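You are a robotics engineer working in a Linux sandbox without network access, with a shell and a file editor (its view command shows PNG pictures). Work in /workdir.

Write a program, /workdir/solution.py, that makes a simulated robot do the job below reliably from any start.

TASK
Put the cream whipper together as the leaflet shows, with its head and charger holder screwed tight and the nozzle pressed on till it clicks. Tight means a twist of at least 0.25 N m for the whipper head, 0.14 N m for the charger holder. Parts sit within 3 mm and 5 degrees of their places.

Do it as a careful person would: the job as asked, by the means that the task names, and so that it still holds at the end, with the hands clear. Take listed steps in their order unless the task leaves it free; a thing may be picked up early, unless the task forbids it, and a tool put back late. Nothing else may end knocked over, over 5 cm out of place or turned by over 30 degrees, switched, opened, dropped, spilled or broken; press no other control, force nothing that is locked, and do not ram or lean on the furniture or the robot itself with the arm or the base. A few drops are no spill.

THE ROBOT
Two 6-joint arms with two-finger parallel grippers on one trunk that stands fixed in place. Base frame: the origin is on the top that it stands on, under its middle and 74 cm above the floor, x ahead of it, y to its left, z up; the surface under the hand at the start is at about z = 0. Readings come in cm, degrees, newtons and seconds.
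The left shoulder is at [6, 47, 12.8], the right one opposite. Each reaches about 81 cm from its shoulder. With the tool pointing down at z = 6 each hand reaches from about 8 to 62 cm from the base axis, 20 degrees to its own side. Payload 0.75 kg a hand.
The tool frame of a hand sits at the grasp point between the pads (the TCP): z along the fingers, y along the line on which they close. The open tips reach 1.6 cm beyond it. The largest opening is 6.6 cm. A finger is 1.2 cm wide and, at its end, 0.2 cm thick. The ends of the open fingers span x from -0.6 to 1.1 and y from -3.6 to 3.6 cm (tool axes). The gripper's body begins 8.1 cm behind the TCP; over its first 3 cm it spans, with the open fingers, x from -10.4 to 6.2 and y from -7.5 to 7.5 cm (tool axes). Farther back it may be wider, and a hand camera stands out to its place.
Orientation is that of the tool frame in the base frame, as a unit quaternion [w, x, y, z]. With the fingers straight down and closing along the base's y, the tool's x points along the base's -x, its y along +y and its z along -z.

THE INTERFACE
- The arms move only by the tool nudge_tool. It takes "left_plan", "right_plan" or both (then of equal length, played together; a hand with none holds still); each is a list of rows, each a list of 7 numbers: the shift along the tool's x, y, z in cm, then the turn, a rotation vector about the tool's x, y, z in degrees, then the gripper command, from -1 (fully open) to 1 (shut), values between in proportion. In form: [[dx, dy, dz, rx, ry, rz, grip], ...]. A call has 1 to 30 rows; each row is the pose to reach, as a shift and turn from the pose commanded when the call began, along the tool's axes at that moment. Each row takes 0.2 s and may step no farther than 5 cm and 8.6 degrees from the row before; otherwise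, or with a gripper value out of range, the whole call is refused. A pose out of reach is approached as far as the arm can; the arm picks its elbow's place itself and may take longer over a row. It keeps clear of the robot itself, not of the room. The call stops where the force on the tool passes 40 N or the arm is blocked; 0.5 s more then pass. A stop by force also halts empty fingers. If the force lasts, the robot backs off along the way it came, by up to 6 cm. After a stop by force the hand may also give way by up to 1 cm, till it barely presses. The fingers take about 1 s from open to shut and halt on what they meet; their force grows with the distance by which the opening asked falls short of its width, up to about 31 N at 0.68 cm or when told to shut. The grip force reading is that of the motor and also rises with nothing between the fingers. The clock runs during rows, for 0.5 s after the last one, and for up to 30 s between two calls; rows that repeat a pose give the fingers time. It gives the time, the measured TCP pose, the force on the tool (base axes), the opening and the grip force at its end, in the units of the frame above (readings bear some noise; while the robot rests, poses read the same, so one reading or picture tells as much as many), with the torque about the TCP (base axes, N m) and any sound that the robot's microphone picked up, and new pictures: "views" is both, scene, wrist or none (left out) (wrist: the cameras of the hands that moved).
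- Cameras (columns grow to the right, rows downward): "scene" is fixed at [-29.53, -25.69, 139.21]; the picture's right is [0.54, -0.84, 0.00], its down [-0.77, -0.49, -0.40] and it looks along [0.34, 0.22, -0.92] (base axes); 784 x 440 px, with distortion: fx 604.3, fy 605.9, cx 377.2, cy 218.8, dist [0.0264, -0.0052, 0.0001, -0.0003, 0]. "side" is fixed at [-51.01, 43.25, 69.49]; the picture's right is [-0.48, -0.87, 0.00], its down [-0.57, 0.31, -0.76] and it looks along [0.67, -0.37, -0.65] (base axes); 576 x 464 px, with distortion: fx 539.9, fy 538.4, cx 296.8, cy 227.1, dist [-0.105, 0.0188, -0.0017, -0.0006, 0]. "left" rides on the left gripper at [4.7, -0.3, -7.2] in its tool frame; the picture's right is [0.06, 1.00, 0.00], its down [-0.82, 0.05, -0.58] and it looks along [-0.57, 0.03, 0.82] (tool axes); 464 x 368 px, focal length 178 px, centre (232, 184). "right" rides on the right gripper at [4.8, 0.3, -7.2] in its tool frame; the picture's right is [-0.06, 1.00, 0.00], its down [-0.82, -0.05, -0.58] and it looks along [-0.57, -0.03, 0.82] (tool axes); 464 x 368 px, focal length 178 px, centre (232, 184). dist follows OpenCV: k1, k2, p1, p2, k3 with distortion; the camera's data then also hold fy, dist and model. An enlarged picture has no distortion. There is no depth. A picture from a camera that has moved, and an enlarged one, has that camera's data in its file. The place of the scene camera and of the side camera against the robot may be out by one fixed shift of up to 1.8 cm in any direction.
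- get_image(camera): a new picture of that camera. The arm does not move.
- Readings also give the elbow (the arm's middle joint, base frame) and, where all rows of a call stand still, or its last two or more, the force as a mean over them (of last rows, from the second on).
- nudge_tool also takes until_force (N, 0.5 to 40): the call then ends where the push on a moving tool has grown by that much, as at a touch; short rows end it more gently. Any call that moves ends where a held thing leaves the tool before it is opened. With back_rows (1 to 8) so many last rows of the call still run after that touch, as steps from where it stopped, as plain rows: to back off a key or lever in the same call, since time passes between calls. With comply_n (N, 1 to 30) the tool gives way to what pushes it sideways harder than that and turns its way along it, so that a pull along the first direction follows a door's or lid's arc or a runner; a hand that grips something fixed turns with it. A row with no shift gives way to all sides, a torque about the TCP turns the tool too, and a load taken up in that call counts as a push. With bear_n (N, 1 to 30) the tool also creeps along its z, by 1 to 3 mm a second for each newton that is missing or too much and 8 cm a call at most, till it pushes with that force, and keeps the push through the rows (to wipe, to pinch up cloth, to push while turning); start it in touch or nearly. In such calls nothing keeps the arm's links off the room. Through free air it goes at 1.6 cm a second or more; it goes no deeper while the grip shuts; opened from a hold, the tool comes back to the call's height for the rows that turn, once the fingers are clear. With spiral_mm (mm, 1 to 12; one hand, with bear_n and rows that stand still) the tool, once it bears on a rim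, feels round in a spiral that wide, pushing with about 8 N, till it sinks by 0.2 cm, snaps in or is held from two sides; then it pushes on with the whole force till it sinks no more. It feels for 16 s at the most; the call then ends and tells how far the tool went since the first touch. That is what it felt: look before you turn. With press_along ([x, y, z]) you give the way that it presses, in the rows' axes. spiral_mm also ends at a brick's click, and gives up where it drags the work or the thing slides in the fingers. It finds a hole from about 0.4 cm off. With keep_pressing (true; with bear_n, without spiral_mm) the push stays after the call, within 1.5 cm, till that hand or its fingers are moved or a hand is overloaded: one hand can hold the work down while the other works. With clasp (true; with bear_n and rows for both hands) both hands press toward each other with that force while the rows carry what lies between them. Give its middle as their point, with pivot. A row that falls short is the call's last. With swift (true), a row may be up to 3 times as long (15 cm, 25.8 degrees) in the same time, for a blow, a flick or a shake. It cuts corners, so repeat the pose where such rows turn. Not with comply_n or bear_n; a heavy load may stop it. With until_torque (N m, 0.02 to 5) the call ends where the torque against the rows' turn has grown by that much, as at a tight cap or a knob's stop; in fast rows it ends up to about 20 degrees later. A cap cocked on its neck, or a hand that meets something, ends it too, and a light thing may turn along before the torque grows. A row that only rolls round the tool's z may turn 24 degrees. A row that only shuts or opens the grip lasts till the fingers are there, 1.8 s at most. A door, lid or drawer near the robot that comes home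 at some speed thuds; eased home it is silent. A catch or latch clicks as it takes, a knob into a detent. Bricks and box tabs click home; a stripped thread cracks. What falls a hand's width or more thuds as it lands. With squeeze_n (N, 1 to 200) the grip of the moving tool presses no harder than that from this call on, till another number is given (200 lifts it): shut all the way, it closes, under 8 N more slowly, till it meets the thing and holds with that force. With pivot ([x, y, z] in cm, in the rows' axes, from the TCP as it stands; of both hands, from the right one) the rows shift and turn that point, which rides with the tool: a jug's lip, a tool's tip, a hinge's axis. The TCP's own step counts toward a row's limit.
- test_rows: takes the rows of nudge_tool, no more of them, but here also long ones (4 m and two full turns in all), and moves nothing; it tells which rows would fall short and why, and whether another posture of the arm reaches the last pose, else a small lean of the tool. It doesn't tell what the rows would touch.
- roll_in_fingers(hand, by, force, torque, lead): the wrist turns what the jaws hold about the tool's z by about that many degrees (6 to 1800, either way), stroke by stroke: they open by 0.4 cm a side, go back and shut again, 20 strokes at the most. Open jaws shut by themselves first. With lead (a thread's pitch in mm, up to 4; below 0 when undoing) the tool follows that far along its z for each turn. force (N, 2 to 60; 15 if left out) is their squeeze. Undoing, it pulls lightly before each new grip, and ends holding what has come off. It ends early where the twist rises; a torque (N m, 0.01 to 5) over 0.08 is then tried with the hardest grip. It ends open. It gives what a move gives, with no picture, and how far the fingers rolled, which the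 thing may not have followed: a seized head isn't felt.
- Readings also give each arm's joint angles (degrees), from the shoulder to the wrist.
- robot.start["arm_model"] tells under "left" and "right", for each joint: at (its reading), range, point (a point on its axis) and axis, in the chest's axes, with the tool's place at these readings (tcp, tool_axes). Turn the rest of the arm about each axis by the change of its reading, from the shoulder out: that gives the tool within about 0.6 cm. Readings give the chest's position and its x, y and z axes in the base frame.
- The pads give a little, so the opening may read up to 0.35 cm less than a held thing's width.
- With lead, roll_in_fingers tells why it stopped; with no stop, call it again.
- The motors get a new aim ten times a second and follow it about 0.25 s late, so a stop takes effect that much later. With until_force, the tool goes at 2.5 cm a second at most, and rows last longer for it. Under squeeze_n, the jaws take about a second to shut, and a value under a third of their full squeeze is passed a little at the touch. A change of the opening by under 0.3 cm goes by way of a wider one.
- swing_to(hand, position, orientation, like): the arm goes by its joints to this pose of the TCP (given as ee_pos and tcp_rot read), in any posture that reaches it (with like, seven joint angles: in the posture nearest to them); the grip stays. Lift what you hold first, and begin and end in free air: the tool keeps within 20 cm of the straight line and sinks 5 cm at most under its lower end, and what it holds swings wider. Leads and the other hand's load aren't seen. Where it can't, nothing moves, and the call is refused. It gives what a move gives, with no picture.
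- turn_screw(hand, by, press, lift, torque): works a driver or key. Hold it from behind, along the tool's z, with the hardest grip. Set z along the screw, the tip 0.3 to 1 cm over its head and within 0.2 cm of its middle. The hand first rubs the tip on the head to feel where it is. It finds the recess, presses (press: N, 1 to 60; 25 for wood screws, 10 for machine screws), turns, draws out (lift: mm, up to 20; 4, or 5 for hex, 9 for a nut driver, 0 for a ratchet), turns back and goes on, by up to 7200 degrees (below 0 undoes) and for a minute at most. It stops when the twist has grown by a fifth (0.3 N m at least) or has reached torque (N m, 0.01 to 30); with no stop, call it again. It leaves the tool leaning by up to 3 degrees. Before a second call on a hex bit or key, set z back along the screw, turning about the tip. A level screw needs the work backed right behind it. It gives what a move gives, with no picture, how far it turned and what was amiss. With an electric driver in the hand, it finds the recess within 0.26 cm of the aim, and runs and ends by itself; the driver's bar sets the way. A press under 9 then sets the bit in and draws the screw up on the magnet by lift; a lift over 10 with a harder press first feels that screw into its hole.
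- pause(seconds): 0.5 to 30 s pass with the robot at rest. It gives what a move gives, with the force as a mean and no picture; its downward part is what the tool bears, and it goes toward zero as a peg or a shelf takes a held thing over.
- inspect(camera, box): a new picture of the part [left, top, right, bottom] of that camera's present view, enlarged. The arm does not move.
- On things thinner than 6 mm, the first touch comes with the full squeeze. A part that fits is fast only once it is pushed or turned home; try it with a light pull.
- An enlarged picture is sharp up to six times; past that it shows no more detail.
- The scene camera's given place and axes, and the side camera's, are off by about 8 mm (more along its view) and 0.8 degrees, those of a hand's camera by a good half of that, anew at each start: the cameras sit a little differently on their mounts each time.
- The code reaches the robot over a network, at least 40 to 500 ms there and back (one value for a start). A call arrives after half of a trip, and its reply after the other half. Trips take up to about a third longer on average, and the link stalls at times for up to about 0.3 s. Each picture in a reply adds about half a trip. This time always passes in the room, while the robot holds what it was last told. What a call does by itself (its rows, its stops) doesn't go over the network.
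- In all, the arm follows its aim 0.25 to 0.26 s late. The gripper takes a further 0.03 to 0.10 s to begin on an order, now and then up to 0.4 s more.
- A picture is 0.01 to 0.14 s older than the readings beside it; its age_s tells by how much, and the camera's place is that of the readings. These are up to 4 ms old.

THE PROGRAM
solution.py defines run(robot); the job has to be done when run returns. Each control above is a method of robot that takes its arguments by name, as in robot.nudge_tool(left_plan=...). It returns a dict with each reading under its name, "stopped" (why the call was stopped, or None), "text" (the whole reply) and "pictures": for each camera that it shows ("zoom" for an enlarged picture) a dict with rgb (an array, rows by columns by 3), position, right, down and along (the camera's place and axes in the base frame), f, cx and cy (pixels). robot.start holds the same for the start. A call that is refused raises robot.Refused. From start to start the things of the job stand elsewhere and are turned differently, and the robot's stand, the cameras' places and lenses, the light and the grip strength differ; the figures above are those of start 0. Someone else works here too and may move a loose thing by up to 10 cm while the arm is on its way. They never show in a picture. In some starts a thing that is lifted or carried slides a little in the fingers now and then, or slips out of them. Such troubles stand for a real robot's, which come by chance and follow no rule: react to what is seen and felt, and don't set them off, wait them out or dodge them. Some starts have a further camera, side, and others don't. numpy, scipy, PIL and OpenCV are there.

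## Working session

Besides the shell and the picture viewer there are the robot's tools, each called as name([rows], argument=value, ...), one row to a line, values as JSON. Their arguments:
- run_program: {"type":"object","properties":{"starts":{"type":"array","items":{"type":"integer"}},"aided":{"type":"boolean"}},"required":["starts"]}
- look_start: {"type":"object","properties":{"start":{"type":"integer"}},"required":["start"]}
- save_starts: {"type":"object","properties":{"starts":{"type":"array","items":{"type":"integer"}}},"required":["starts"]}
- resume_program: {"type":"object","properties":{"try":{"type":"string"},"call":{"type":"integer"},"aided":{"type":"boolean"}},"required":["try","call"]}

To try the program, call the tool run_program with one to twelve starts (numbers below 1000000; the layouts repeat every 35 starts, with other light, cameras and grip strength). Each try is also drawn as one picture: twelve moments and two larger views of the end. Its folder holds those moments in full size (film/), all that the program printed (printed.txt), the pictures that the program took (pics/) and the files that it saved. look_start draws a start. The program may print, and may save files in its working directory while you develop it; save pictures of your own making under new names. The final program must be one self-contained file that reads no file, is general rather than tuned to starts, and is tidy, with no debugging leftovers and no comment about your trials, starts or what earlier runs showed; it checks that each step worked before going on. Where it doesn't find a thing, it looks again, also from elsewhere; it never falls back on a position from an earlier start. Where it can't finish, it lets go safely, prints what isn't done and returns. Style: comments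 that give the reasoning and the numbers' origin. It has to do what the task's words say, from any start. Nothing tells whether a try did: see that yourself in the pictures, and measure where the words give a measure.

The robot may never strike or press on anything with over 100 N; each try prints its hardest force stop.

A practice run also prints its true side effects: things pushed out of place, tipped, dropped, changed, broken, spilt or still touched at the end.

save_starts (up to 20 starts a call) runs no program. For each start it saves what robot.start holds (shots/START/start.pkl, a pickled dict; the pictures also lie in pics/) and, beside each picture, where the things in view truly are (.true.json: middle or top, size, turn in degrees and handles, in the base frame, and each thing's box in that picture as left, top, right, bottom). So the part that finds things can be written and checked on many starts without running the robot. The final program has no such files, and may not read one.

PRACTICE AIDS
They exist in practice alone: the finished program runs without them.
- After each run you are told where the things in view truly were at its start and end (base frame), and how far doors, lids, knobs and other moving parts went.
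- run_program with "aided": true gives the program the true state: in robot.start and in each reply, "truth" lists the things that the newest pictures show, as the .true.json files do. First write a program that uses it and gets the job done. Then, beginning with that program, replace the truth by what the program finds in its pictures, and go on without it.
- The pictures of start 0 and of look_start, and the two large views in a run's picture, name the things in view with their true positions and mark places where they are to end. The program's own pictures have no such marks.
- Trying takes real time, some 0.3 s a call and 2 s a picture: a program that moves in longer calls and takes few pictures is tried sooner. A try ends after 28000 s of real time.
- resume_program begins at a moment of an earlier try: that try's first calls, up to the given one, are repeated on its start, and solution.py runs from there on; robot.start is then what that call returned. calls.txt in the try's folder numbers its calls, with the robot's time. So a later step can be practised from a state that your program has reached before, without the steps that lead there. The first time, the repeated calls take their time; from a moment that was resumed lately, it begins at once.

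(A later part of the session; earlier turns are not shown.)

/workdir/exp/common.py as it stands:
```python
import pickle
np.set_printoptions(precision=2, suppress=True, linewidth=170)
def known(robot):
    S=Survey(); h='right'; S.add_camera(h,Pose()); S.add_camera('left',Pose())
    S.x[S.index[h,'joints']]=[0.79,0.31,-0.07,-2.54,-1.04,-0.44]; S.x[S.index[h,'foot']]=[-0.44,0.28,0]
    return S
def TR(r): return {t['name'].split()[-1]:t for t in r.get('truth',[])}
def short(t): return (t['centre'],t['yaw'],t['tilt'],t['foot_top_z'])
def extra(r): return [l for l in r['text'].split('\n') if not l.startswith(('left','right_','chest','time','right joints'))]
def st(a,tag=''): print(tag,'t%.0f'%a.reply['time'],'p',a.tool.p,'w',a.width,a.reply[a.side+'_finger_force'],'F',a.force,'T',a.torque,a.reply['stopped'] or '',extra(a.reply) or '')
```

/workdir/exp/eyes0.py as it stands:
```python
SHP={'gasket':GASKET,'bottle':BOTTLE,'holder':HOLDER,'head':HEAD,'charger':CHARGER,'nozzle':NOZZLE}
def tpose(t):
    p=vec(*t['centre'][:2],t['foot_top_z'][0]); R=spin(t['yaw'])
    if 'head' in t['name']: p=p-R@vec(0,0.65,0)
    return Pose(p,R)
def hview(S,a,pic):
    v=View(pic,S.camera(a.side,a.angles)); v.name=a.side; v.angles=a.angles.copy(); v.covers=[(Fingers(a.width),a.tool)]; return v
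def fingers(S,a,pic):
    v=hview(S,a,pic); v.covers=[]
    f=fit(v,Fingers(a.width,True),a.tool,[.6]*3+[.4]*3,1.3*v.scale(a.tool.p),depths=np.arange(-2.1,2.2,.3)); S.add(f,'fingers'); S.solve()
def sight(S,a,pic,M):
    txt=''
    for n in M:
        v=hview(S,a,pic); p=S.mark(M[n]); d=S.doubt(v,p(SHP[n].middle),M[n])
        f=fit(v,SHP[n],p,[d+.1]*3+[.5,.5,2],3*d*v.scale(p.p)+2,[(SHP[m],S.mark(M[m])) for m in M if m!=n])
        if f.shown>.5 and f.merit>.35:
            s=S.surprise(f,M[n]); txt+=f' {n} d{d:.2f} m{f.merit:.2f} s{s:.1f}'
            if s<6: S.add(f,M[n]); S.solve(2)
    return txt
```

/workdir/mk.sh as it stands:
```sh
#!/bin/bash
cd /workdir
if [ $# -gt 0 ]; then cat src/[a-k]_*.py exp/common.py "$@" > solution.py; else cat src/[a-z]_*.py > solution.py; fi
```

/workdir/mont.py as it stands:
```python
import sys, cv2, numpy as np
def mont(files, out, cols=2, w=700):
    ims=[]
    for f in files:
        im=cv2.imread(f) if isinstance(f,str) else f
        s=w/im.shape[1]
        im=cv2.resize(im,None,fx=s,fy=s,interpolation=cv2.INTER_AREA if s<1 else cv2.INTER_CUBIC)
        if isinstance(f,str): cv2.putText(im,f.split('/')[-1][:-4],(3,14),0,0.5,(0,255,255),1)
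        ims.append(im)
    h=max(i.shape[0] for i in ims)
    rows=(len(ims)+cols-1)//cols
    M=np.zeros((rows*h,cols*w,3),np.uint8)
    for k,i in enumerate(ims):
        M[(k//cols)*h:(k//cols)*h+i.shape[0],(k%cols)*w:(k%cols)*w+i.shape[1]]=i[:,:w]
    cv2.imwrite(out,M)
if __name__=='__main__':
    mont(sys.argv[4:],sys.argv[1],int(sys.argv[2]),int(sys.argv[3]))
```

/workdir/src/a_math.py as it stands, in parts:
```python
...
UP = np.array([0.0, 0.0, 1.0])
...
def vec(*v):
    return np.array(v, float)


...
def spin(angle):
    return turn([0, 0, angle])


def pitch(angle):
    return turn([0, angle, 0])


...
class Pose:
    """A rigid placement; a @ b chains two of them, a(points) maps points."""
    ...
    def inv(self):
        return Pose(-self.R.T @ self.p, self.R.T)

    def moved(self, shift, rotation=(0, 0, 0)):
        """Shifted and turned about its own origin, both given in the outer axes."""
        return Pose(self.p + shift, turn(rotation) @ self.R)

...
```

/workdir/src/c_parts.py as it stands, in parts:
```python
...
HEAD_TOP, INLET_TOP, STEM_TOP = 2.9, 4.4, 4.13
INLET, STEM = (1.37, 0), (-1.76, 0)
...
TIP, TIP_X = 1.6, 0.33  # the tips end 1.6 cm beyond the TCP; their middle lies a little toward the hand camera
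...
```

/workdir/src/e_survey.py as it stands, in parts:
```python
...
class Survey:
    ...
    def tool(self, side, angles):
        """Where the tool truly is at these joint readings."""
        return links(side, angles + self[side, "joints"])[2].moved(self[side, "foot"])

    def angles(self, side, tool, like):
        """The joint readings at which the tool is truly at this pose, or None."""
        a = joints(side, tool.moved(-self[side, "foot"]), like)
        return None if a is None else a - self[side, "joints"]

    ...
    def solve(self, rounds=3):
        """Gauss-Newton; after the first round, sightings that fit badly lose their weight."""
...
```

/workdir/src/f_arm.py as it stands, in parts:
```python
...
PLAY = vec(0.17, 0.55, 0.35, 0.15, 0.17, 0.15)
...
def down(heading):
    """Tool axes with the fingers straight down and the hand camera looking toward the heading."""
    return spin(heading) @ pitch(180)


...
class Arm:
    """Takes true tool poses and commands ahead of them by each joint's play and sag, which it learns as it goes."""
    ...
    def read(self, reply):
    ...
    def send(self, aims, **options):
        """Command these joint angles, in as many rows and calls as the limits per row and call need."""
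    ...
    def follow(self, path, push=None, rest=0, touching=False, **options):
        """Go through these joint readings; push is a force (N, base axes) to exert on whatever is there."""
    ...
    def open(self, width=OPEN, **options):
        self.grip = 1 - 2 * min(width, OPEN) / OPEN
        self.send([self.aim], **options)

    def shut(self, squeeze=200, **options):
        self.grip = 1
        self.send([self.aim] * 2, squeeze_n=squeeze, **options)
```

resume_program(try="013_start6", call=67, aided=true)

```text
start 6: the program ran to its end; ended at 216 s after 89 calls; force stops 0; side effects: whipper bottle is still touched; whipper head is still touched; picture: runs/014_start6/film.png
truly, at the start (base frame, cm): whipper bottle middle [14.6, -20.1, 6.7], turned -94.0 degrees; whipper gasket middle [23.6, -13.4, 0.6], turned 18.0 degrees; gas charger middle [9.3, 6.2, 3.3], turned -153.0 degrees; whipper head middle [-2.4, -19.5, 2.2], turned 170.0 degrees; charger holder middle [4.7, -10.9, 3.6], turned -18.0 degrees; whipper nozzle middle [24.1, -1.0, 2.2], turned -99.0 degrees; espresso cup middle [51.0, 21.0, 2.8], turned -90.0 degrees
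truly, at the end (base frame, cm): whipper bottle middle [13.9, -17.5, 7.2], turned -177.0 degrees; gas charger middle [9.3, 6.2, 3.3], turned -153.0 degrees; whipper head middle [14.9, -16.6, 14.5], turned -145.0 degrees; charger holder middle [4.7, -10.9, 3.6], turned -18.0 degrees; whipper nozzle middle [24.1, -1.0, 2.2], turned -99.0 degrees; charger block middle [19.0, 10.0, 1.6], turned -84.0 degrees; leaflet middle [45.6, -13.0, 13.3], turned -87.0 degrees
[14.7, -21.0, 14.6], -167.0, 1, [12.4, 16.9])), ('bottle', ([14.5, -20.5, 6.7], -95.0, 1, [0.0, 13.5]))]
540 z 14.59 5.73 Fz 8.2 Tz 0.09 lag 0.14 
600 z 14.59 5.73 Fz 2.1 Tz 0.08 lag 0.58 
660 z 14.54 5.73 Fz 2.9 Tz 0.11 lag 0.18 
    [('head', ([14.4, -19.8, 14.5], 12.0, 1, [12.2, 16.7])), ('bottle', ([14.5, -20.5, 6.7], -95.0, 1, [0.0, 13.5]))]
720 z 14.55 5.74 Fz 10.7 Tz 0.14 lag 0.45 
780 z 14.53 5.74 Fz 3.6 Tz 0.13 lag 0.48 
840 z 14.46 5.74 Fz 4.4 Tz 0.08 lag 0.17 
    [('head', ([14.6, -21.1, 14.3], -167.0, 0, [12.1, 16.6])), ('bottle', ([14.5, -20.5, 6.7], -95.0, 0, [0.0, 13.4]))]
900 z 14.38 5.71 Fz -2.1 Tz -0.02 lag 0.14 
960 z 14.33 5.71 Fz 5.1 Tz 0.09 lag 0.15 
1020 z 14.26 5.71 Fz 6.6 Tz 0.11 lag 0.34 
    [('head', ([14.4, -19.8, 14.2], 13.0, 1, [11.9, 16.4])), ('bottle', ([14.5, -20.5, 6.7], -95.0, 1, [0.0, 13.5]))]
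1080 z 14.25 5.74 Fz -0.8 Tz 0.06 lag 0.12 
1140 z 14.24 5.44 Fz 6.1 Tz 1.26 lag 7.91 
    [('head', ([14.4, -20.8, 14.1], -78.0, 1, [11.9, 16.4])), ('bottle', ([13.7, -21.0, 6.7], -113.0, 1, [0.0, 13.5]))]
1155 z 14.19 5.42 Fz 14.0 Tz 1.47 lag 9.19 
    [('head', ([14.1, -20.5, 14.1], -90.0, 1, [11.9, 16.4])), ('bottle', ([13.4, -20.6, 6.7], -124.0, 1, [0.0, 13.5]))]
1170 z 14.05 5.41 Fz -2.8 Tz -0.18 lag 0.00 ['stops so far: 1', 'stopped in row 2 (right hand): the arm was blocked; the commanded pose is now the measured one']
    [('head', ([14.1, -20.3, 14.1], -102.0, 1, [11.9, 16.4])), ('bottle', ([13.4, -20.2, 6.7], -134.0, 1, [0.0, 13.5]))]
1185 z 14.09 4.54 Fz 0.5 Tz 0.07 lag 0.00 ['stops so far: 2', 'stopped in row 5 (right hand): the arm was blocked; the commanded pose is now the measured one']
    [('head', ([13.3, -19.7, 14.3], -111.0, 3, [11.8, 16.7])), ('bottle', ([13.0, -19.7, 6.8], -143.0, 3, [0.0, 13.7]))]
1200 z 14.11 2.91 Fz 0.5 Tz 0.77 lag 4.48 ['stops so far: 2']
    [('head', ([13.1, -17.7, 14.4], -152.0, 6, [11.7, 17.1])), ('bottle', ([12.8, -18.0, 7.0], 177.0, 6, [0.0, 14.0]))]
1215 z 14.14 3.9 Fz 5.3 Tz 1.56 lag 9.80 ['stops so far: 2']
    [('head', ([13.5, -17.6, 14.4], -152.0, 7, [11.7, 17.1])), ('bottle', ([13.0, -17.9, 7.0], 177.0, 7, [-0.1, 14.1]))]
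1230 z 14.28 0.0 Fz -1.1 Tz -0.04 lag 0.00 ['stops so far: 2', 'stopped in row 2 (right hand): the held thing left the tool; the commanded pose is now the measured one']
    [('head', ([15.0, -16.6, 14.5], -145.0, 12, [11.4, 17.5])), ('bottle', ([13.9, -17.5, 7.2], -177.0, 12, [-0.3, 14.6]))]
[ 70.83 -12.04 119.55   3.14  74.04  -2.  ] [0. 0. 0. 0. 0. 0.]
```

```bash
cd /workdir; tail -22 runs/014_start6/calls.txt | tr '\n' ';'; head -12 runs/014_start6/printed.txt;  python3 mont.py v/a.png 3 464 $(ls runs/014_start6/pics/*right.png | tail -8 | head -3)
```

```text
135 192.8 s nudge_tool;136 192.9 s get_image;137 194.0 s nudge_tool;138 194.1 s get_image;139 195.4 s nudge_tool;140 195.5 s get_image;141 197.4 s nudge_tool;142 197.5 s get_image;143 199.7 s nudge_tool;144 199.9 s get_image;145 201.2 s nudge_tool;146 202.2 s nudge_tool;147 205.4 s nudge_tool;148 208.7 s nudge_tool;149 209.5 s nudge_tool;150 210.3 s nudge_tool;151 211.8 s nudge_tool;152 213.2 s nudge_tool;153 214.2 s nudge_tool;154 214.3 s get_image;155 215.8 s nudge_tool;156 216.0 s get_image;s t80 p [ 14.53 -20.25  15.22] w 5.73 31.0 F [-0.8 -0.5 11.6] T [ 0.1   0.   -0.04]  ['taken']
60 z 15.17 5.73 Fz -2.0 Tz 0.09 lag -0.02 
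120 z 15.12 5.73 Fz 2.6 Tz 0.06 lag 0.13 
180 z 15.04 5.73 Fz 8.6 Tz 0.06 lag -0.05 
240 z 14.99 5.73 Fz 1.3 Tz 0.03 lag 0.27 
300 z 14.94 5.73 Fz 0.7 Tz 0.06 lag 0.48 
    [('head', ([14.5, -19.7, 14.8], 13.0, 0, [12.6, 17.0])), ('bottle', ([14.7, -20.3, 6.7], -95.0, 0, [0.0, 13.4]))]
360 z 14.80 5.74 Fz -0.2 Tz 0.05 lag 0.34 
420 z 14.76 5.74 Fz 4.3 Tz 0.06 lag 0.32 
480 z 14.72 5.74 Fz 3.9 Tz 0.06 lag 0.28 
    [('head', ([14.7, -21.0, 14.6], -167.0, 1, [12.4, 16.9])), ('bottle', ([14.5, -20.5, 6.7], -95.0, 1, [0.0, 13.5]))]
540 z 14.59 5.73 Fz 8.2 Tz 0.09 lag 0.14 
```

View /workdir/v/a.png

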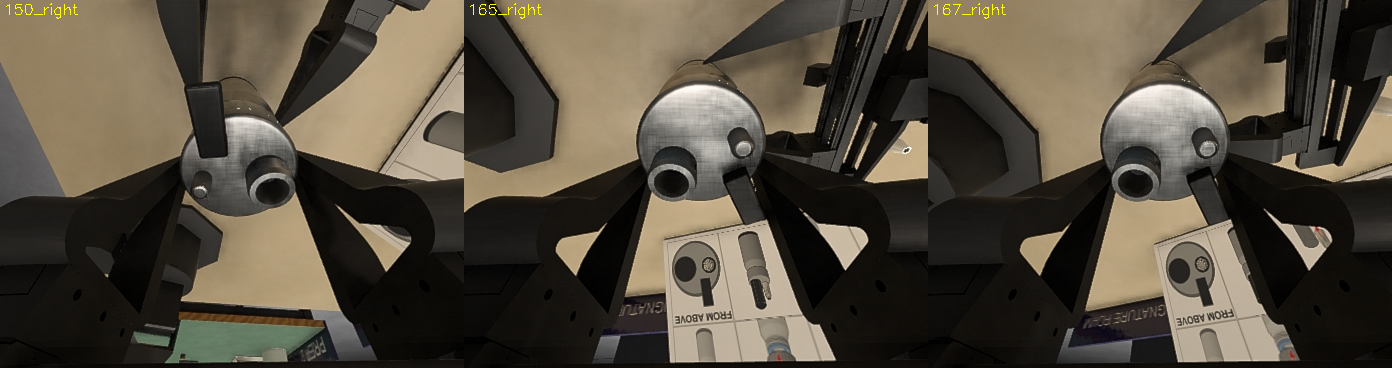

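```bash
cd /workdir; cat > exp/m3.py <<'EOF'
def run(robot):
    S=known(robot); a=Arm(robot,'right',S); log=[]; a.grip=1
    a.sag=vec(-0.21,-0.51,-0.24,0.67,0.06,-0.27); a.aim=a.angles+a.sag+PLAY*[0,1,0,0,0,1]
    def look(tag,*names):
        r=robot.get_image(camera='right'); log.append((tag,r,a.angles.copy())); t=TR(r)
        print('   ',[(t[n]['centre'],t[n]['yaw']) for n in names if n in t]); return t
    st(a,'s'); a0=a.aim.copy(); look('','head','bottle')
    for d in np.arange(4,45,4):
        a.send([a0+vec(0,0,0,0,0,d)]); print(d,a.width,'Fz',a.force[2],'Tz',a.torque[2],'lag %.2f'%(a.aim-a.angles)[5],extra(a.reply) or '',end=''); look('','head','bottle')
        if a.torque[2]>.7: break
    for i in range(2): a.read(robot.pause(seconds=1)); print(a.torque)
    pickle.dump(log,open('log.pkl','wb'))
EOF
./mk.sh exp/m3.py
```

```text
(no output)
```

resume_program(try="014_start6", call=134, aided=true)

```text
start 6: the program ran to its end; ended at 205 s after 23 calls; force stops 0; side effects: whipper bottle is still touched; whipper head is still touched; picture: runs/015_start6/film.png
truly, at the start (base frame, cm): whipper bottle middle [14.6, -20.1, 6.7], turned -94.0 degrees; whipper gasket middle [23.6, -13.4, 0.6], turned 18.0 degrees; gas charger middle [9.3, 6.2, 3.3], turned -153.0 degrees; whipper head middle [-2.4, -19.5, 2.2], turned 170.0 degrees; charger holder middle [4.7, -10.9, 3.6], turned -18.0 degrees; whipper nozzle middle [24.1, -1.0, 2.2], turned -99.0 degrees; espresso cup middle [51.0, 21.0, 2.8], turned -90.0 degrees
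truly, at the end (base frame, cm): whipper bottle middle [14.0, -20.8, 6.8], turned -100.0 degrees; gas charger middle [9.3, 6.2, 3.3], turned -153.0 degrees; whipper head middle [14.4, -20.4, 14.2], turned -62.0 degrees; charger holder middle [4.7, -10.9, 3.6], turned -18.0 degrees; whipper nozzle middle [24.1, -1.0, 2.2], turned -99.0 degrees; charger block middle [19.0, 10.0, 1.6], turned -84.0 degrees; leaflet middle [45.6, -13.0, 13.3], turned -87.0 degrees
s t190 p [ 14.86 -20.08  14.26] w 5.73 31.1 F [ 2.7  6.5 -1. ] T [-0.28  0.1   0.06]  
    [([14.9, -20.1, 14.1], -48.0), ([14.4, -20.6, 6.7], -95.0)]
4 5.73 Fz -3.2 Tz 0.23 lag 0.61     [([14.9, -20.2, 14.1], -51.0), ([14.4, -20.6, 6.7], -95.0)]
8 5.73 Fz -5.3 Tz 0.38 lag 2.07     [([14.9, -20.2, 14.1], -53.0), ([14.4, -20.6, 6.7], -95.0)]
12 5.73 Fz -3.6 Tz 0.39 lag 2.27     [([14.9, -20.2, 14.1], -55.0), ([14.3, -20.6, 6.7], -96.0)]
16 5.67 Fz -2.3 Tz 0.27 lag 1.62     [([14.8, -20.3, 14.1], -56.0), ([14.3, -20.6, 6.7], -97.0)]
20 5.65 Fz -1.8 Tz 0.42 lag 2.21     [([14.7, -20.3, 14.1], -57.0), ([14.3, -20.7, 6.7], -97.0)]
24 5.65 Fz -2.6 Tz 0.47 lag 2.62     [([14.7, -20.4, 14.1], -58.0), ([14.2, -20.7, 6.7], -98.0)]
28 5.65 Fz -0.1 Tz 0.54 lag 3.00     [([14.5, -20.4, 14.2], -59.0), ([14.1, -20.8, 6.8], -99.0)]
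32 5.46 Fz -1.7 Tz 0.25 lag 0.86     [([14.5, -20.4, 14.2], -60.0), ([14.1, -20.8, 6.8], -99.0)]
36 5.4 Fz 0.1 Tz 0.37 lag 2.08     [([14.4, -20.4, 14.2], -60.0), ([14.1, -20.8, 6.8], -100.0)]
40 5.41 Fz 0.6 Tz 0.75 lag 4.57     [([14.4, -20.4, 14.2], -62.0), ([14.1, -20.8, 6.8], -100.0)]
[-0.36 -0.12  0.72]
[-0.44 -0.11  0.7 ]
```

```bash
cd /workdir
cat > exp/m5.py <<'EOF'
def run(robot):
    S=known(robot); S.x[S.index['left','joints']]=[0.85,0.08,-0.68,-1.8,2.31,1.45]; a=Arm(robot,'right',S); b=Arm(robot,'left',S); log=[]
    a.sag=vec(-0.21,-0.51,-0.24,0.67,0.06,-0.27); a.aim=a.angles+a.sag+[0,.5,0,0,0,2.2]
    b.aim=vec(-78.94,44.6,88.26,27.6,-43.92,-20.91); b.sag=vec(-0.37,-0.82,-0.48,-0.66,-0.13,-0.39); b.grip=a.grip=1
    def look(tag,*names):
        r=robot.get_image(camera='right'); log.append((tag,r,a.angles.copy())); t=TR(r)
        print(tag,[(n,short(t[n])) for n in names if n in t]); return t
    a.send([a.angles+a.sag]); a.open(); a.go(a.tool.moved(7*UP)); b.open(); b.go(b.tool@Pose((0,0,-7))); b.go(b.tool.moved((3,12,16)))
    a.go(Pose((14,-19,23),down(70))); t=look('clear','head','bottle')
    H=tpose(t['head']); I=H(vec(*INLET,INLET_TOP)); print('inlet',I,'stem',H(vec(*STEM,STEM_TOP)))
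    C=vec(9.3,6.2,0); R=down(150)
    def at(p,z,R,x=.3): return Pose(p+z*UP-R@vec(x,0,TIP),R)
    go=a.go; a.open(4)
    go(Pose((13,-6,20),R)); go(at(C,8,R),within=.1); go(at(C,4,R),step=1,within=.08); a.shut(); st(a,'shut'); look('c','charger')
    go(at(C,7,R)); go(Pose((12,-5,18),R)); go(Pose((13,-12,25),R)); t=look('c','charger'); hold=a.tool.inv()(vec(*t['charger']['centre'])-3.25*UP); print(hold)
    def place(z): return Pose(I+z*UP-R@hold,R)
    go(place(2.5)); go(place(.3),within=.06); look('over','charger','head')
    for z in (-.4,-1,-1.5,-2):
        go(place(z),step=.3,touching=True); st(a,z); look('','charger')
        if a.tool.p[2]-place(z).p[2]>.25: break
    a.open(4); st(a,'open'); look('','charger','head'); go(a.tool.moved(4*UP)); a.open(); t=look('up','charger','head')
    D=vec(4.7,-10.9,0); R=down(200)
    go(Pose((8,-11,25),R)); go(at(D,9,R),within=.1); go(at(D,4.7,R),step=1,within=.08); a.shut(); st(a,'shut')
    go(at(D,27,R)); t=look('d','holder','charger'); hold=a.tool.inv()(vec(*t['holder']['centre'])-3.6*UP); print(hold)
    R=down(222); go(place(6.5)); look('','holder','charger'); go(place(3),step=1); go(place(.5),within=.06); look('over','holder','head','charger')
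    for z in (-.3,-.8,-1.3):
        go(place(z),step=.3,touching=True); st(a,z); look('','holder')
        if a.tool.p[2]-place(z).p[2]>.2: break
    print(a.aim,a.sag,b.aim,b.sag)
    pickle.dump(log,open('log.pkl','wb'))
EOF
./mk.sh exp/eyes0.py exp/m5.py
```

```text
(no output)
```

resume_program(try="015_start6", call=141, aided=true)

```text
start 6: the program crashed; ended at 217 s after 18 calls; force stops 3, the hardest at 45 N; side effects: none; picture: runs/016_start6/film.png
truly, at the start (base frame, cm): whipper bottle middle [14.6, -20.1, 6.7], turned -94.0 degrees; whipper gasket middle [23.6, -13.4, 0.6], turned 18.0 degrees; gas charger middle [9.3, 6.2, 3.3], turned -153.0 degrees; whipper head middle [-2.4, -19.5, 2.2], turned 170.0 degrees; charger holder middle [4.7, -10.9, 3.6], turned -18.0 degrees; whipper nozzle middle [24.1, -1.0, 2.2], turned -99.0 degrees; espresso cup middle [51.0, 21.0, 2.8], turned -90.0 degrees
truly, at the end (base frame, cm): whipper bottle middle [14.3, -20.6, 6.7], turned -96.0 degrees; gas charger middle [9.3, 6.2, 3.3], turned -153.0 degrees; whipper head middle [14.8, -20.2, 14.1], turned -55.0 degrees; charger holder middle [4.7, -10.9, 3.6], turned -18.0 degrees; whipper nozzle middle [24.1, -1.0, 2.2], turned -99.0 degrees; charger block middle [19.0, 10.0, 1.6], turned -84.0 degrees; leaflet middle [45.6, -13.0, 13.3], turned -87.0 degrees; espresso cup middle [51.0, 21.0, 2.8], turned -90.0 degrees
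clear [('head', ([14.8, -20.2, 14.1], -55.0, 0, [11.9, 16.3])), ('bottle', ([14.3, -20.6, 6.7], -96.0, 0, [0.0, 13.4]))]
inlet [ 15.05 -21.7   16.3 ] stem [ 13.26 -19.13  16.03]
shut t212 p [14.16 -2.07 15.63] w 0.0 24.5 F [2.5 7.9 2.1] T [-0.16 -0.08  0.03]  ['stops so far: 2, the hardest at 45 N']
c [('charger', ([9.3, 6.2, 3.3], -153.0, 0, [0.0, 6.5]))]
c [('charger', ([9.3, 6.2, 3.3], -153.0, 0, [0.0, 6.5]))]
[-12.29 -13.54  25.23]
Traceback (most recent call last):
  File "solution.py", line 762, in run
    go(place(2.5)); go(place(.3),within=.06); look('over','charger','head')
    ~~^^^^^^^^^^^^
  File "solution.py", line 699, in go
    done = self.follow(self.solve(line(self.tool, pose, step)), **options)
  File "solution.py", line 678, in follow
    for a in path:
             ^^^^
TypeError: 'NoneType' object is not iterable
```

View /workdir/runs/016_start6/film.png

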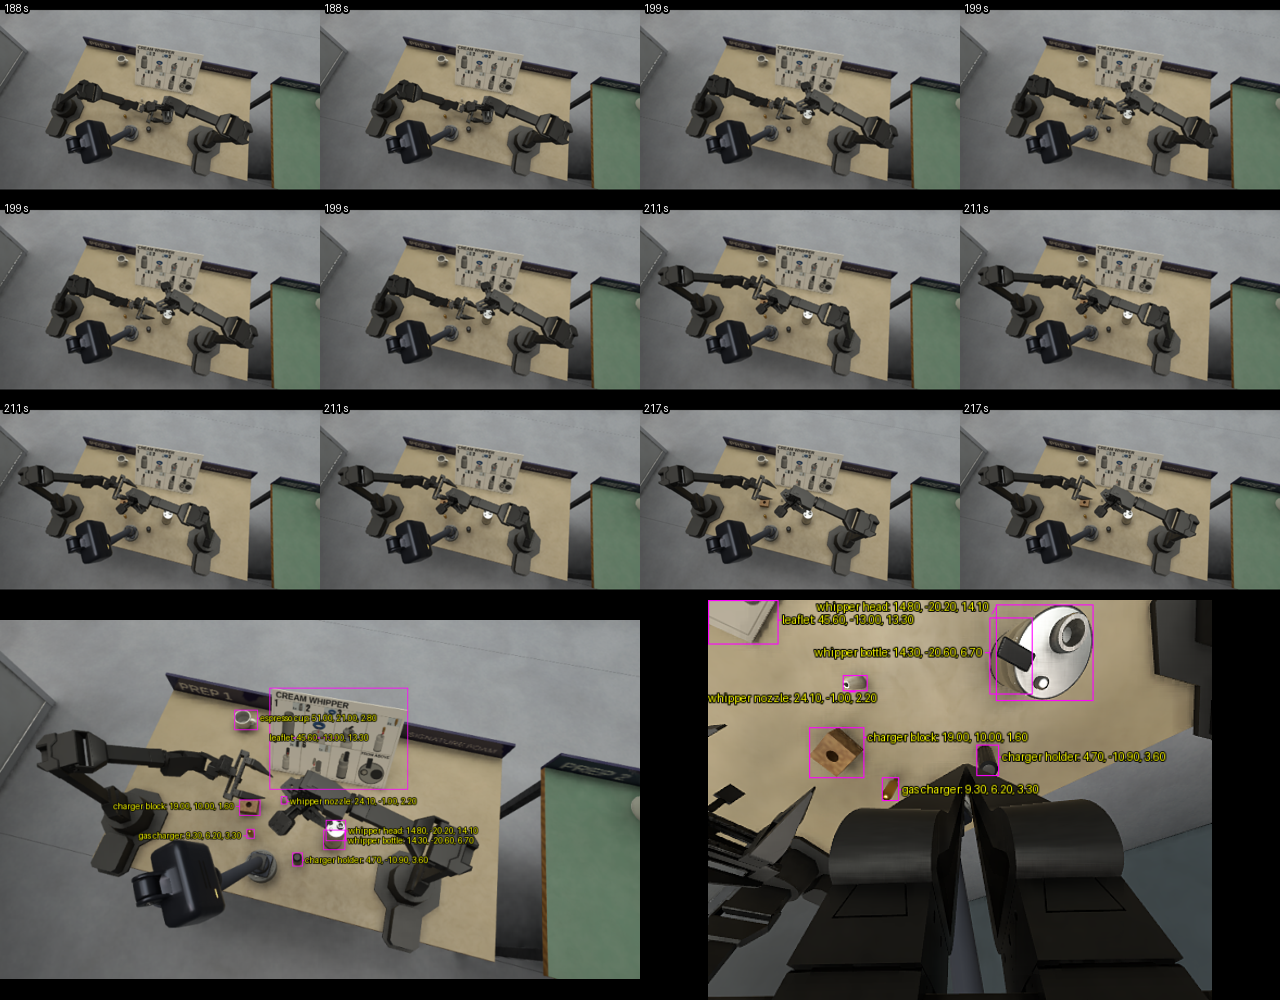

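```bash
cd /workdir; sed -i 's/b.go(b.tool.moved((3,12,16)))/b.go(b.tool.moved((3,12,16))); q=vec(-10,-30,100,0,100,0); b.follow([b.angles+(q-b.angles)*i\/25 for i in range(1,26)]); print(b.angles)/' exp/m5.py; ./mk.sh exp/eyes0.py exp/m5.py
```

```text
(no output)
```

resume_program(try="015_start6", call=141, aided=true)

```text
start 6: the program ran to its end; ended at 264 s after 65 calls; force stops 0; side effects: whipper holder is still touched; picture: runs/017_start6/film.png
truly, at the start (base frame, cm): whipper bottle middle [14.6, -20.1, 6.7], turned -94.0 degrees; whipper gasket middle [23.6, -13.4, 0.6], turned 18.0 degrees; gas charger middle [9.3, 6.2, 3.3], turned -153.0 degrees; whipper head middle [-2.4, -19.5, 2.2], turned 170.0 degrees; charger holder middle [4.7, -10.9, 3.6], turned -18.0 degrees; whipper nozzle middle [24.1, -1.0, 2.2], turned -99.0 degrees; espresso cup middle [51.0, 21.0, 2.8], turned -90.0 degrees
truly, at the end (base frame, cm): whipper bottle middle [14.4, -20.6, 6.7], turned -96.0 degrees; gas charger middle [15.1, -21.6, 18.2], turned -153.0 degrees; whipper head middle [14.9, -20.2, 14.1], turned -55.0 degrees; charger holder middle [15.2, -21.6, 19.3], turned 4.0 degrees; whipper nozzle middle [24.1, -1.0, 2.2], turned -99.0 degrees; leaflet middle [45.6, -13.0, 13.3], turned -87.0 degrees; charger block middle [19.0, 10.0, 1.6], turned -84.0 degrees; espresso cup middle [51.0, 21.0, 2.8], turned -90.0 degrees
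[-10.65 -31.17 100.38   0.1   99.5   -0.82]
clear [('head', ([14.8, -20.2, 14.1], -55.0, 0, [11.9, 16.3])), ('bottle', ([14.3, -20.6, 6.7], -96.0, 0, [0.0, 13.4]))]
inlet [ 15.05 -21.7   16.3 ] stem [ 13.26 -19.13  16.03]
shut t223 p [9.01 6.17 5.4 ] w 1.59 31.4 F [-0.8 -8.3 -0.8] T [ 0.15 -0.08  0.01]  
c [('charger', ([9.2, 6.0, 3.3], -153.0, 1, [0.0, 6.5]))]
c [('charger', ([13.0, -12.3, 23.0], -153.0, 0, [19.7, 26.2]))]
[0.34 0.1  5.41]
over [('charger', ([15.0, -21.6, 19.8], -153.0, 0, [16.6, 23.1])), ('head', ([14.8, -20.2, 14.1], -55.0, 0, [11.9, 16.3]))]
-0.4 t234 p [ 14.8  -21.41  21.5 ] w 1.59 30.9 F [0.8 1.9 2.9] T [-0.16  0.18  0.03]  
 [('charger', ([15.0, -21.6, 19.3], -153.0, 0, [16.0, 22.5]))]
-1 t235 p [ 14.83 -21.43  20.71] w 1.59 31.0 F [ 1.6 -0.3  4.1] T [-0.17  0.1   0.01]  
 [('charger', ([15.1, -21.6, 18.5], -153.0, 1, [15.2, 21.8]))]
-1.5 t236 p [ 14.86 -21.38  20.38] w 1.59 31.0 F [2.2 4.1 8.4] T [-0.28  0.08 -0.01]  
 [('charger', ([15.1, -21.6, 18.2], -153.0, 0, [14.9, 21.4]))]
-2 t238 p [ 14.88 -21.42  20.34] w 1.59 31.0 F [ 0.7 -1.4 21.1] T [-0.41  0.13  0.01]  
 [('charger', ([15.1, -21.6, 18.2], -153.0, 0, [14.9, 21.4]))]
open t239 p [ 14.88 -21.44  19.73] w 4.0 0.1 F [1.  0.7 5.1] T [-0.22  0.03  0.  ]  
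 [('charger', ([15.1, -21.7, 18.1], -153.0, 0, [14.9, 21.4])), ('head', ([14.9, -20.2, 14.1], -55.0, 0, [11.9, 16.3]))]
up [('charger', ([15.1, -21.7, 18.1], -153.0, 0, [14.9, 21.4])), ('head', ([14.9, -20.2, 14.1], -55.0, 0, [11.9, 16.3]))]
shut t252 p [  4.44 -11.01   6.29] w 2.74 30.9 F [-0.8  4.8  2.9] T [ 0.11 -0.09  0.03]  
d [('holder', ([4.4, -11.0, 25.7], -18.0, 0, [22.1, 29.3])), ('charger', ([15.1, -21.7, 18.1], -153.0, 0, [14.9, 21.4]))]
[0.19 0.11 6.22]
 [('holder', ([14.7, -21.9, 26.6], 4.0, 1, [22.9, 30.2])), ('charger', ([15.1, -21.7, 18.1], -153.0, 0, [14.9, 21.4]))]
over [('holder', ([15.0, -21.7, 20.3], 4.0, 0, [16.7, 23.9])), ('head', ([14.9, -20.2, 14.1], -55.0, 0, [11.9, 16.3])), ('charger', ([15.1, -21.7, 18.1], -153.0, 0, [14.9, 21.4]))]
-0.3 t262 p [ 14.82 -21.75  22.34] w 2.74 30.8 F [2.1 3.2 3.9] T [-0.13  0.17  0.01]  
 [('holder', ([15.1, -21.7, 19.6], 4.0, 0, [16.0, 23.2]))]
-0.8 t264 p [ 14.94 -21.71  21.99] w 2.74 30.7 F [-0.1 -0.4 11.4] T [-0.1   0.02  0.02]  
 [('holder', ([15.2, -21.6, 19.3], 4.0, 0, [15.7, 22.9]))]
[  68.28  -16.65  110.59    2.87   88.51 -153.03] [-0.55  0.63 -0.27  0.33  0.55 -1.09] [ -9.94 -31.44  99.64  -0.58 100.11  -0.25] [ 0.54  0.27 -0.39 -0.53  0.44  0.43]
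```

```bash
cd /workdir; cat > exp/m6.py <<'EOF'
def run(robot):
    S=known(robot); S.x[S.index['left','joints']]=[0.85,0.08,-0.68,-1.8,2.31,1.45]; S.x[S.index['left','foot']]=[.05,-.25,-.1]; a=Arm(robot,'right',S); b=Arm(robot,'left',S); log=[]
    a.aim=vec(68.28,-16.65,110.59,2.87,88.51,-153.03); a.sag=vec(-0.55,0.63,-0.27,0.33,0.55,-1.09); a.grip=1
    b.aim=vec(-9.94,-31.44,99.64,-0.58,100.11,-0.25); b.sag=vec(0.54,0.27,-0.39,-0.53,0.44,0.43); b.grip=-1
    def look(tag,*names):
        r=robot.get_image(camera='right'); log.append((tag,r,a.angles.copy())); t=TR(r)
        print(tag,[(n,short(t[n])) for n in names if n in t]); return t
    B=vec(14.4,-20.6,0); Rs=spin(-95)@pitch(95)
    def hp(back,z): return Pose(B+z*UP-spin(-95)[:,0]*back,Rs)
    q=b.solve([hp(20,24)],vec(0,0,0,0,-40,0))[0]
    b.follow([b.angles+(q-b.angles)*i/25 for i in range(1,26)]); b.go(hp(9,14)); b.go(hp(6.5,7.5),within=.1)
    b.go(hp(5,7.5),within=.1); b.go(hp(.8,7.5),step=.7); b.shut(); st(b,'shut'); look('','bottle','holder')
    P0=a.tool; hold=vec(0.19,.11,6.22); C=P0(hold); st(a,'s')
    def pose(d,z): return Pose(C+z*UP,spin(-d)@P0.R)@Pose(-hold)
    d=0; total=0; stop=False
    for stroke in range(6):
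        while d<300 and not stop:
            path=[pose(d+e,-(total+e)/360*.2-.05) for e in np.arange(7.5,61,7.5)]; r0=a.angles[5]
            stop=not a.follow(a.solve(path),touching=True,until_torque=.12); d+=60; total+=60; print(total,'%.0f'%(a.angles[5]-r0),'z %.2f'%a.tool.p[2],a.width,'Fz',a.force[2],'Tz',a.torque[2],'lag %.2f'%(a.aim-a.angles)[5],extra(a.reply) or '')
        look('','holder','bottle')
        if stop: break
        z=-total/360*.2; a.open(4.5); a.follow(a.solve([pose(e,z) for e in np.arange(292.5,-1,-7.5)])); d=0; a.shut()
    a0=a.aim.copy()
    for d in np.arange(3,25,3):
        a.send([a0+vec(0,0,0,0,0,d)]); print(d,a.width,'Fz',a.force[2],'Tz',a.torque[2],'lag %.2f'%(a.aim-a.angles)[5],extra(a.reply) or '',end=''); look('','holder')
    pickle.dump(log,open('log.pkl','wb'))
EOF
./mk.sh exp/eyes0.py exp/m6.py; tail -1 runs/017_start6/calls.txt
```

```text
206 263.7 s get_image
```

resume_program(try="017_start6", call=206, aided=true)

```text
start 6: the program ran to its end; ended at 370 s after 63 calls; force stops 0; side effects: whipper bottle is still touched; whipper holder is still touched; picture: runs/018_start6/film.png
truly, at the start (base frame, cm): whipper bottle middle [14.6, -20.1, 6.7], turned -94.0 degrees; whipper gasket middle [23.6, -13.4, 0.6], turned 18.0 degrees; gas charger middle [9.3, 6.2, 3.3], turned -153.0 degrees; whipper head middle [-2.4, -19.5, 2.2], turned 170.0 degrees; charger holder middle [4.7, -10.9, 3.6], turned -18.0 degrees; whipper nozzle middle [24.1, -1.0, 2.2], turned -99.0 degrees; espresso cup middle [51.0, 21.0, 2.8], turned -90.0 degrees
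truly, at the end (base frame, cm): whipper bottle middle [14.3, -20.7, 6.7], turned -96.0 degrees; gas charger middle [15.0, -21.8, 18.2], turned -156.0 degrees; whipper head middle [14.9, -20.3, 14.1], turned -58.0 degrees; charger holder middle [15.0, -21.8, 18.7], turned 0.0 degrees; whipper nozzle middle [24.1, -1.0, 2.2], turned -99.0 degrees; charger block middle [19.0, 10.0, 1.6], turned -84.0 degrees; leaflet middle [45.6, -13.0, 13.3], turned -87.0 degrees
shut t282 p [ 14.55 -19.76   7.31] w 6.05 31.1 F [-2.7 12.1  5.2] T [0.23 0.01 0.27]  
 [('bottle', ([14.4, -20.5, 6.7], -96.0, 0, [0.0, 13.4])), ('holder', ([15.1, -21.6, 19.3], 3.0, 0, [15.7, 22.9]))]
s t264 p [ 14.92 -21.72  22.02] w 2.75 31.6 F [ 0.6 -1.  12.1] T [-0.03 -0.03  0.03]  ['taken']
60 60 z 21.99 2.75 Fz -1.5 Tz 0.05 lag -0.58 
120 60 z 21.95 2.76 Fz -1.7 Tz 0.01 lag -0.59 
180 59 z 21.94 2.76 Fz 0.3 Tz 0.03 lag -0.54 
240 60 z 21.90 2.76 Fz 2.4 Tz 0.05 lag -0.30 
300 61 z 21.86 2.76 Fz 2.9 Tz 0.04 lag -0.53 
 [('holder', ([15.1, -21.8, 19.2], 63.0, 0, [15.5, 22.8])), ('bottle', ([14.4, -20.6, 6.7], -96.0, 0, [0.0, 13.4]))]
360 60 z 21.93 2.76 Fz 3.1 Tz 0.06 lag -0.70 
420 59 z 21.90 2.76 Fz 5.1 Tz 0.07 lag -0.22 
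480 60 z 21.89 2.76 Fz 3.7 Tz 0.04 lag -0.56 
540 60 z 21.81 2.76 Fz 6.8 Tz 0.05 lag -0.34 
600 60 z 21.79 2.76 Fz 4.8 Tz 0.06 lag -0.37 
 [('holder', ([15.2, -21.8, 19.0], 123.0, 0, [15.4, 22.6])), ('bottle', ([14.4, -20.7, 6.7], -96.0, 0, [0.0, 13.4]))]
660 60 z 21.67 2.75 Fz 4.9 Tz 0.06 lag -0.48 
720 59 z 21.63 2.75 Fz 4.0 Tz 0.0 lag -0.25 
780 60 z 21.60 2.75 Fz 6.1 Tz 0.02 lag -0.54 
840 60 z 21.54 2.75 Fz 6.3 Tz 0.03 lag -0.48 
900 61 z 21.52 2.75 Fz 5.8 Tz 0.09 lag -0.66 
 [('holder', ([15.1, -21.8, 18.8], -178.0, 0, [15.2, 22.4])), ('bottle', ([14.4, -20.7, 6.7], -96.0, 0, [0.0, 13.4]))]
960 61 z 21.37 2.71 Fz 0.9 Tz 0.03 lag -0.40 
1020 60 z 21.36 2.71 Fz -0.1 Tz 0.01 lag -0.66 
1080 47 z 21.32 2.71 Fz 0.4 Tz -0.21 lag 0.00 ['stopped in row 7 (right hand): the torque grew by the amount asked; the commanded pose is now the measured one']
 [('holder', ([15.2, -21.8, 18.7], 14.0, 0, [15.1, 22.3])), ('bottle', ([14.4, -20.7, 6.7], -96.0, 0, [0.0, 13.4]))]
3 2.7 Fz -0.4 Tz 0.18 lag 2.90  [('holder', ([15.2, -21.8, 18.7], 14.0, 0, [15.1, 22.3]))]
6 2.7 Fz -1.4 Tz 0.27 lag 3.32  [('holder', ([15.1, -21.8, 18.7], 11.0, 0, [15.1, 22.3]))]
9 2.7 Fz 0.1 Tz 0.3 lag 3.46  [('holder', ([15.1, -21.8, 18.7], 9.0, 0, [15.1, 22.3]))]
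12 2.7 Fz 0.1 Tz 0.28 lag 3.19  [('holder', ([15.1, -21.8, 18.7], 5.0, 0, [15.1, 22.3]))]
15 2.7 Fz 0.5 Tz 0.4 lag 3.83  [('holder', ([15.1, -21.8, 18.7], 3.0, 0, [15.1, 22.3]))]
18 2.7 Fz 1.8 Tz 0.54 lag 5.19  [('holder', ([15.1, -21.8, 18.7], 1.0, 0, [15.1, 22.3]))]
21 2.73 Fz 1.1 Tz 0.49 lag 4.51  [('holder', ([15.0, -21.8, 18.7], 1.0, 0, [15.1, 22.3]))]
24 2.79 Fz 0.4 Tz 0.43 lag 3.86  [('holder', ([15.0, -21.8, 18.7], 0.0, 0, [15.1, 22.3]))]
```

```bash
cd /workdir
cat > exp/m7.py <<'EOF'
def run(robot):
    S=known(robot); S.x[S.index['left','joints']]=[0.85,0.08,-0.68,-1.8,2.31,1.45]; a=Arm(robot,'right',S); b=Arm(robot,'left',S); log=[]
    a.aim=a.angles+[0,.5,0,0,0,1.5]; b.grip=a.grip=1
    def look(tag,*names):
        r=robot.get_image(camera='right'); log.append((tag,r,a.angles.copy())); t=TR(r)
        print(tag,[(n,short(t[n])) for n in names if n in t]); return t
    a.send([a.angles]); a.open(); a.go(a.tool.moved(6*UP)); b.open(); b.go(b.tool@Pose((0,0,-7))); b.go(b.tool.moved((3,12,16))); q=vec(-10,-30,100,0,100,0); b.follow([b.angles+(q-b.angles)*i/25 for i in range(1,26)])
    a.go(Pose((16,-18,26),down(40))); t=look('clear','head','bottle')
    H=tpose(t['head']); I=H(vec(*STEM,STEM_TOP)); print('stem',I)
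    def lean(az): return spin(az)@pitch(165)
    C=vec(24.1,-1,0); R=lean(30)
    def at(p,z,R,x=.3): return Pose(p+z*UP-R@vec(x,0,TIP),R)
    go=a.go; a.open(3.5)
    go(Pose((20,-8,24),R)); go(at(C,6,R),within=.1); go(at(C,2.2,R),step=1,within=.08); a.shut(); st(a,'shut'); look('c','nozzle')
    go(at(C,15,R)); R=lean(H.yaw); go(Pose((14,-11,26),R)); t=look('c','nozzle'); hold=a.tool.inv()(vec(*t['nozzle']['centre'])-2.2*UP); print(hold)
    def place(z): return Pose(I+z*UP-R@hold,R)
    go(place(7)); go(place(2.5)); go(place(.3),within=.06); look('over','nozzle','head')
    for z in (-.3,-.6,-.9,-1.2):
        go(place(z),step=.3,touching=True); st(a,z); look('','nozzle')
        if a.tool.p[2]-place(z).p[2]>.2: break
    P=a.tool
    for f in (4,8,12,16,20):
        a.follow(a.solve([P.moved(-.1*UP)]),push=-f*UP,rest=1); st(a,f); look('','nozzle','bottle')
        if 'click' in a.reply['text']: print(a.reply.keys()); break
    pickle.dump(log,open('log.pkl','wb'))
EOF
./mk.sh exp/eyes0.py exp/m7.py
```

```text
(no output)
```

resume_program(try="018_start6", call=261, aided=true)

```text
start 6: the program ran to its end; ended at 411 s after 42 calls; force stops 0; side effects: whipper nozzle is still touched; picture: runs/019_start6/film.png
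truly, at the start (base frame, cm): whipper bottle middle [14.6, -20.1, 6.7], turned -94.0 degrees; whipper gasket middle [23.6, -13.4, 0.6], turned 18.0 degrees; gas charger middle [9.3, 6.2, 3.3], turned -153.0 degrees; whipper head middle [-2.4, -19.5, 2.2], turned 170.0 degrees; charger holder middle [4.7, -10.9, 3.6], turned -18.0 degrees; whipper nozzle middle [24.1, -1.0, 2.2], turned -99.0 degrees; espresso cup middle [51.0, 21.0, 2.8], turned -90.0 degrees
truly, at the end (base frame, cm): whipper bottle middle [14.0, -20.5, 6.8], turned -96.0 degrees; whipper head middle [14.2, -20.0, 14.2], turned -56.0 degrees; charger holder middle [14.2, -21.4, 18.9], turned 5.0 degrees; whipper nozzle middle [12.7, -18.9, 17.3], turned 173.0 degrees; leaflet middle [45.6, -13.0, 13.3], turned -87.0 degrees; charger block middle [19.0, 10.0, 1.6], turned -84.0 degrees; espresso cup middle [51.0, 21.0, 2.8], turned -90.0 degrees
clear [('head', ([14.9, -20.3, 14.1], -56.0, 0, [11.9, 16.3])), ('bottle', ([14.4, -20.7, 6.7], -96.0, 0, [0.0, 13.4]))]
stem [ 13.38 -19.2   16.03]
shut t392 p [24.02 -1.01  3.88] w 1.31 31.5 F [ 1.8  5.6 -0.4] T [-0.18  0.15 -0.07]  
c [('nozzle', ([24.1, -1.0, 2.2], -99.0, 0, [0.0, 4.4]))]
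c [('nozzle', ([13.9, -11.1, 24.5], 175.0, 1, [22.3, 26.7]))]
[ 0.79 -0.12  3.8 ]
over [('nozzle', ([13.4, -19.1, 18.5], 175.0, 0, [16.3, 20.7])), ('head', ([14.9, -20.3, 14.1], -56.0, 0, [11.9, 16.3]))]
-0.3 t403 p [ 13.33 -19.01  19.77] w 1.31 31.5 F [-0.5  0.3  5.4] T [-0.23  0.13 -0.06]  
 [('nozzle', ([13.4, -19.1, 18.1], 174.0, 1, [15.8, 20.3]))]
-0.6 t404 p [ 13.31 -18.96  19.59] w 1.31 30.7 F [0.8 0.8 7.6] T [-0.24  0.15 -0.08]  
 [('nozzle', ([13.4, -19.1, 17.9], 174.0, 1, [15.7, 20.1]))]
4 t405 p [ 13.27 -19.01  19.4 ] w 1.31 30.7 F [2.1 4.4 7.7] T [-0.27 -0.09  0.01]  
 [('nozzle', ([13.4, -19.1, 17.7], 174.0, 1, [15.5, 19.9])), ('bottle', ([14.4, -20.6, 6.7], -96.0, 0, [0.0, 13.4]))]
8 t407 p [ 13.18 -18.95  19.35] w 1.31 31.0 F [-0.9 -5.7  1.4] T [-0.19 -0.17  0.  ]  
 [('nozzle', ([13.3, -19.1, 17.7], 174.0, 0, [15.5, 19.9])), ('bottle', ([14.3, -20.6, 6.7], -96.0, 1, [0.0, 13.5]))]
12 t408 p [ 13.06 -18.93  19.31] w 1.31 31.1 F [ 1.  -5.3  5.7] T [-0.09 -0.22  0.03]  
 [('nozzle', ([13.1, -19.0, 17.6], 174.0, 1, [15.4, 19.8])), ('bottle', ([14.2, -20.6, 6.8], -96.0, 1, [0.0, 13.6]))]
16 t409 p [ 12.9  -18.85  19.27] w 1.31 30.9 F [ 1.2 -2.3  8.9] T [-0.24 -0.22  0.  ]  
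 [('nozzle', ([12.9, -19.0, 17.6], 173.0, 1, [15.3, 19.8])), ('bottle', ([14.2, -20.6, 6.8], -96.0, 2, [0.0, 13.6]))]
20 t410 p [ 12.66 -18.78  18.97] w 1.31 31.0 F [ 2.1  1.7 11.6] T [-0.22 -0.21 -0.01]  ['heard: snap']
 [('nozzle', ([12.7, -18.9, 17.3], 173.0, 2, [15.0, 19.5])), ('bottle', ([14.0, -20.5, 6.8], -96.0, 3, [0.0, 13.7]))]
```

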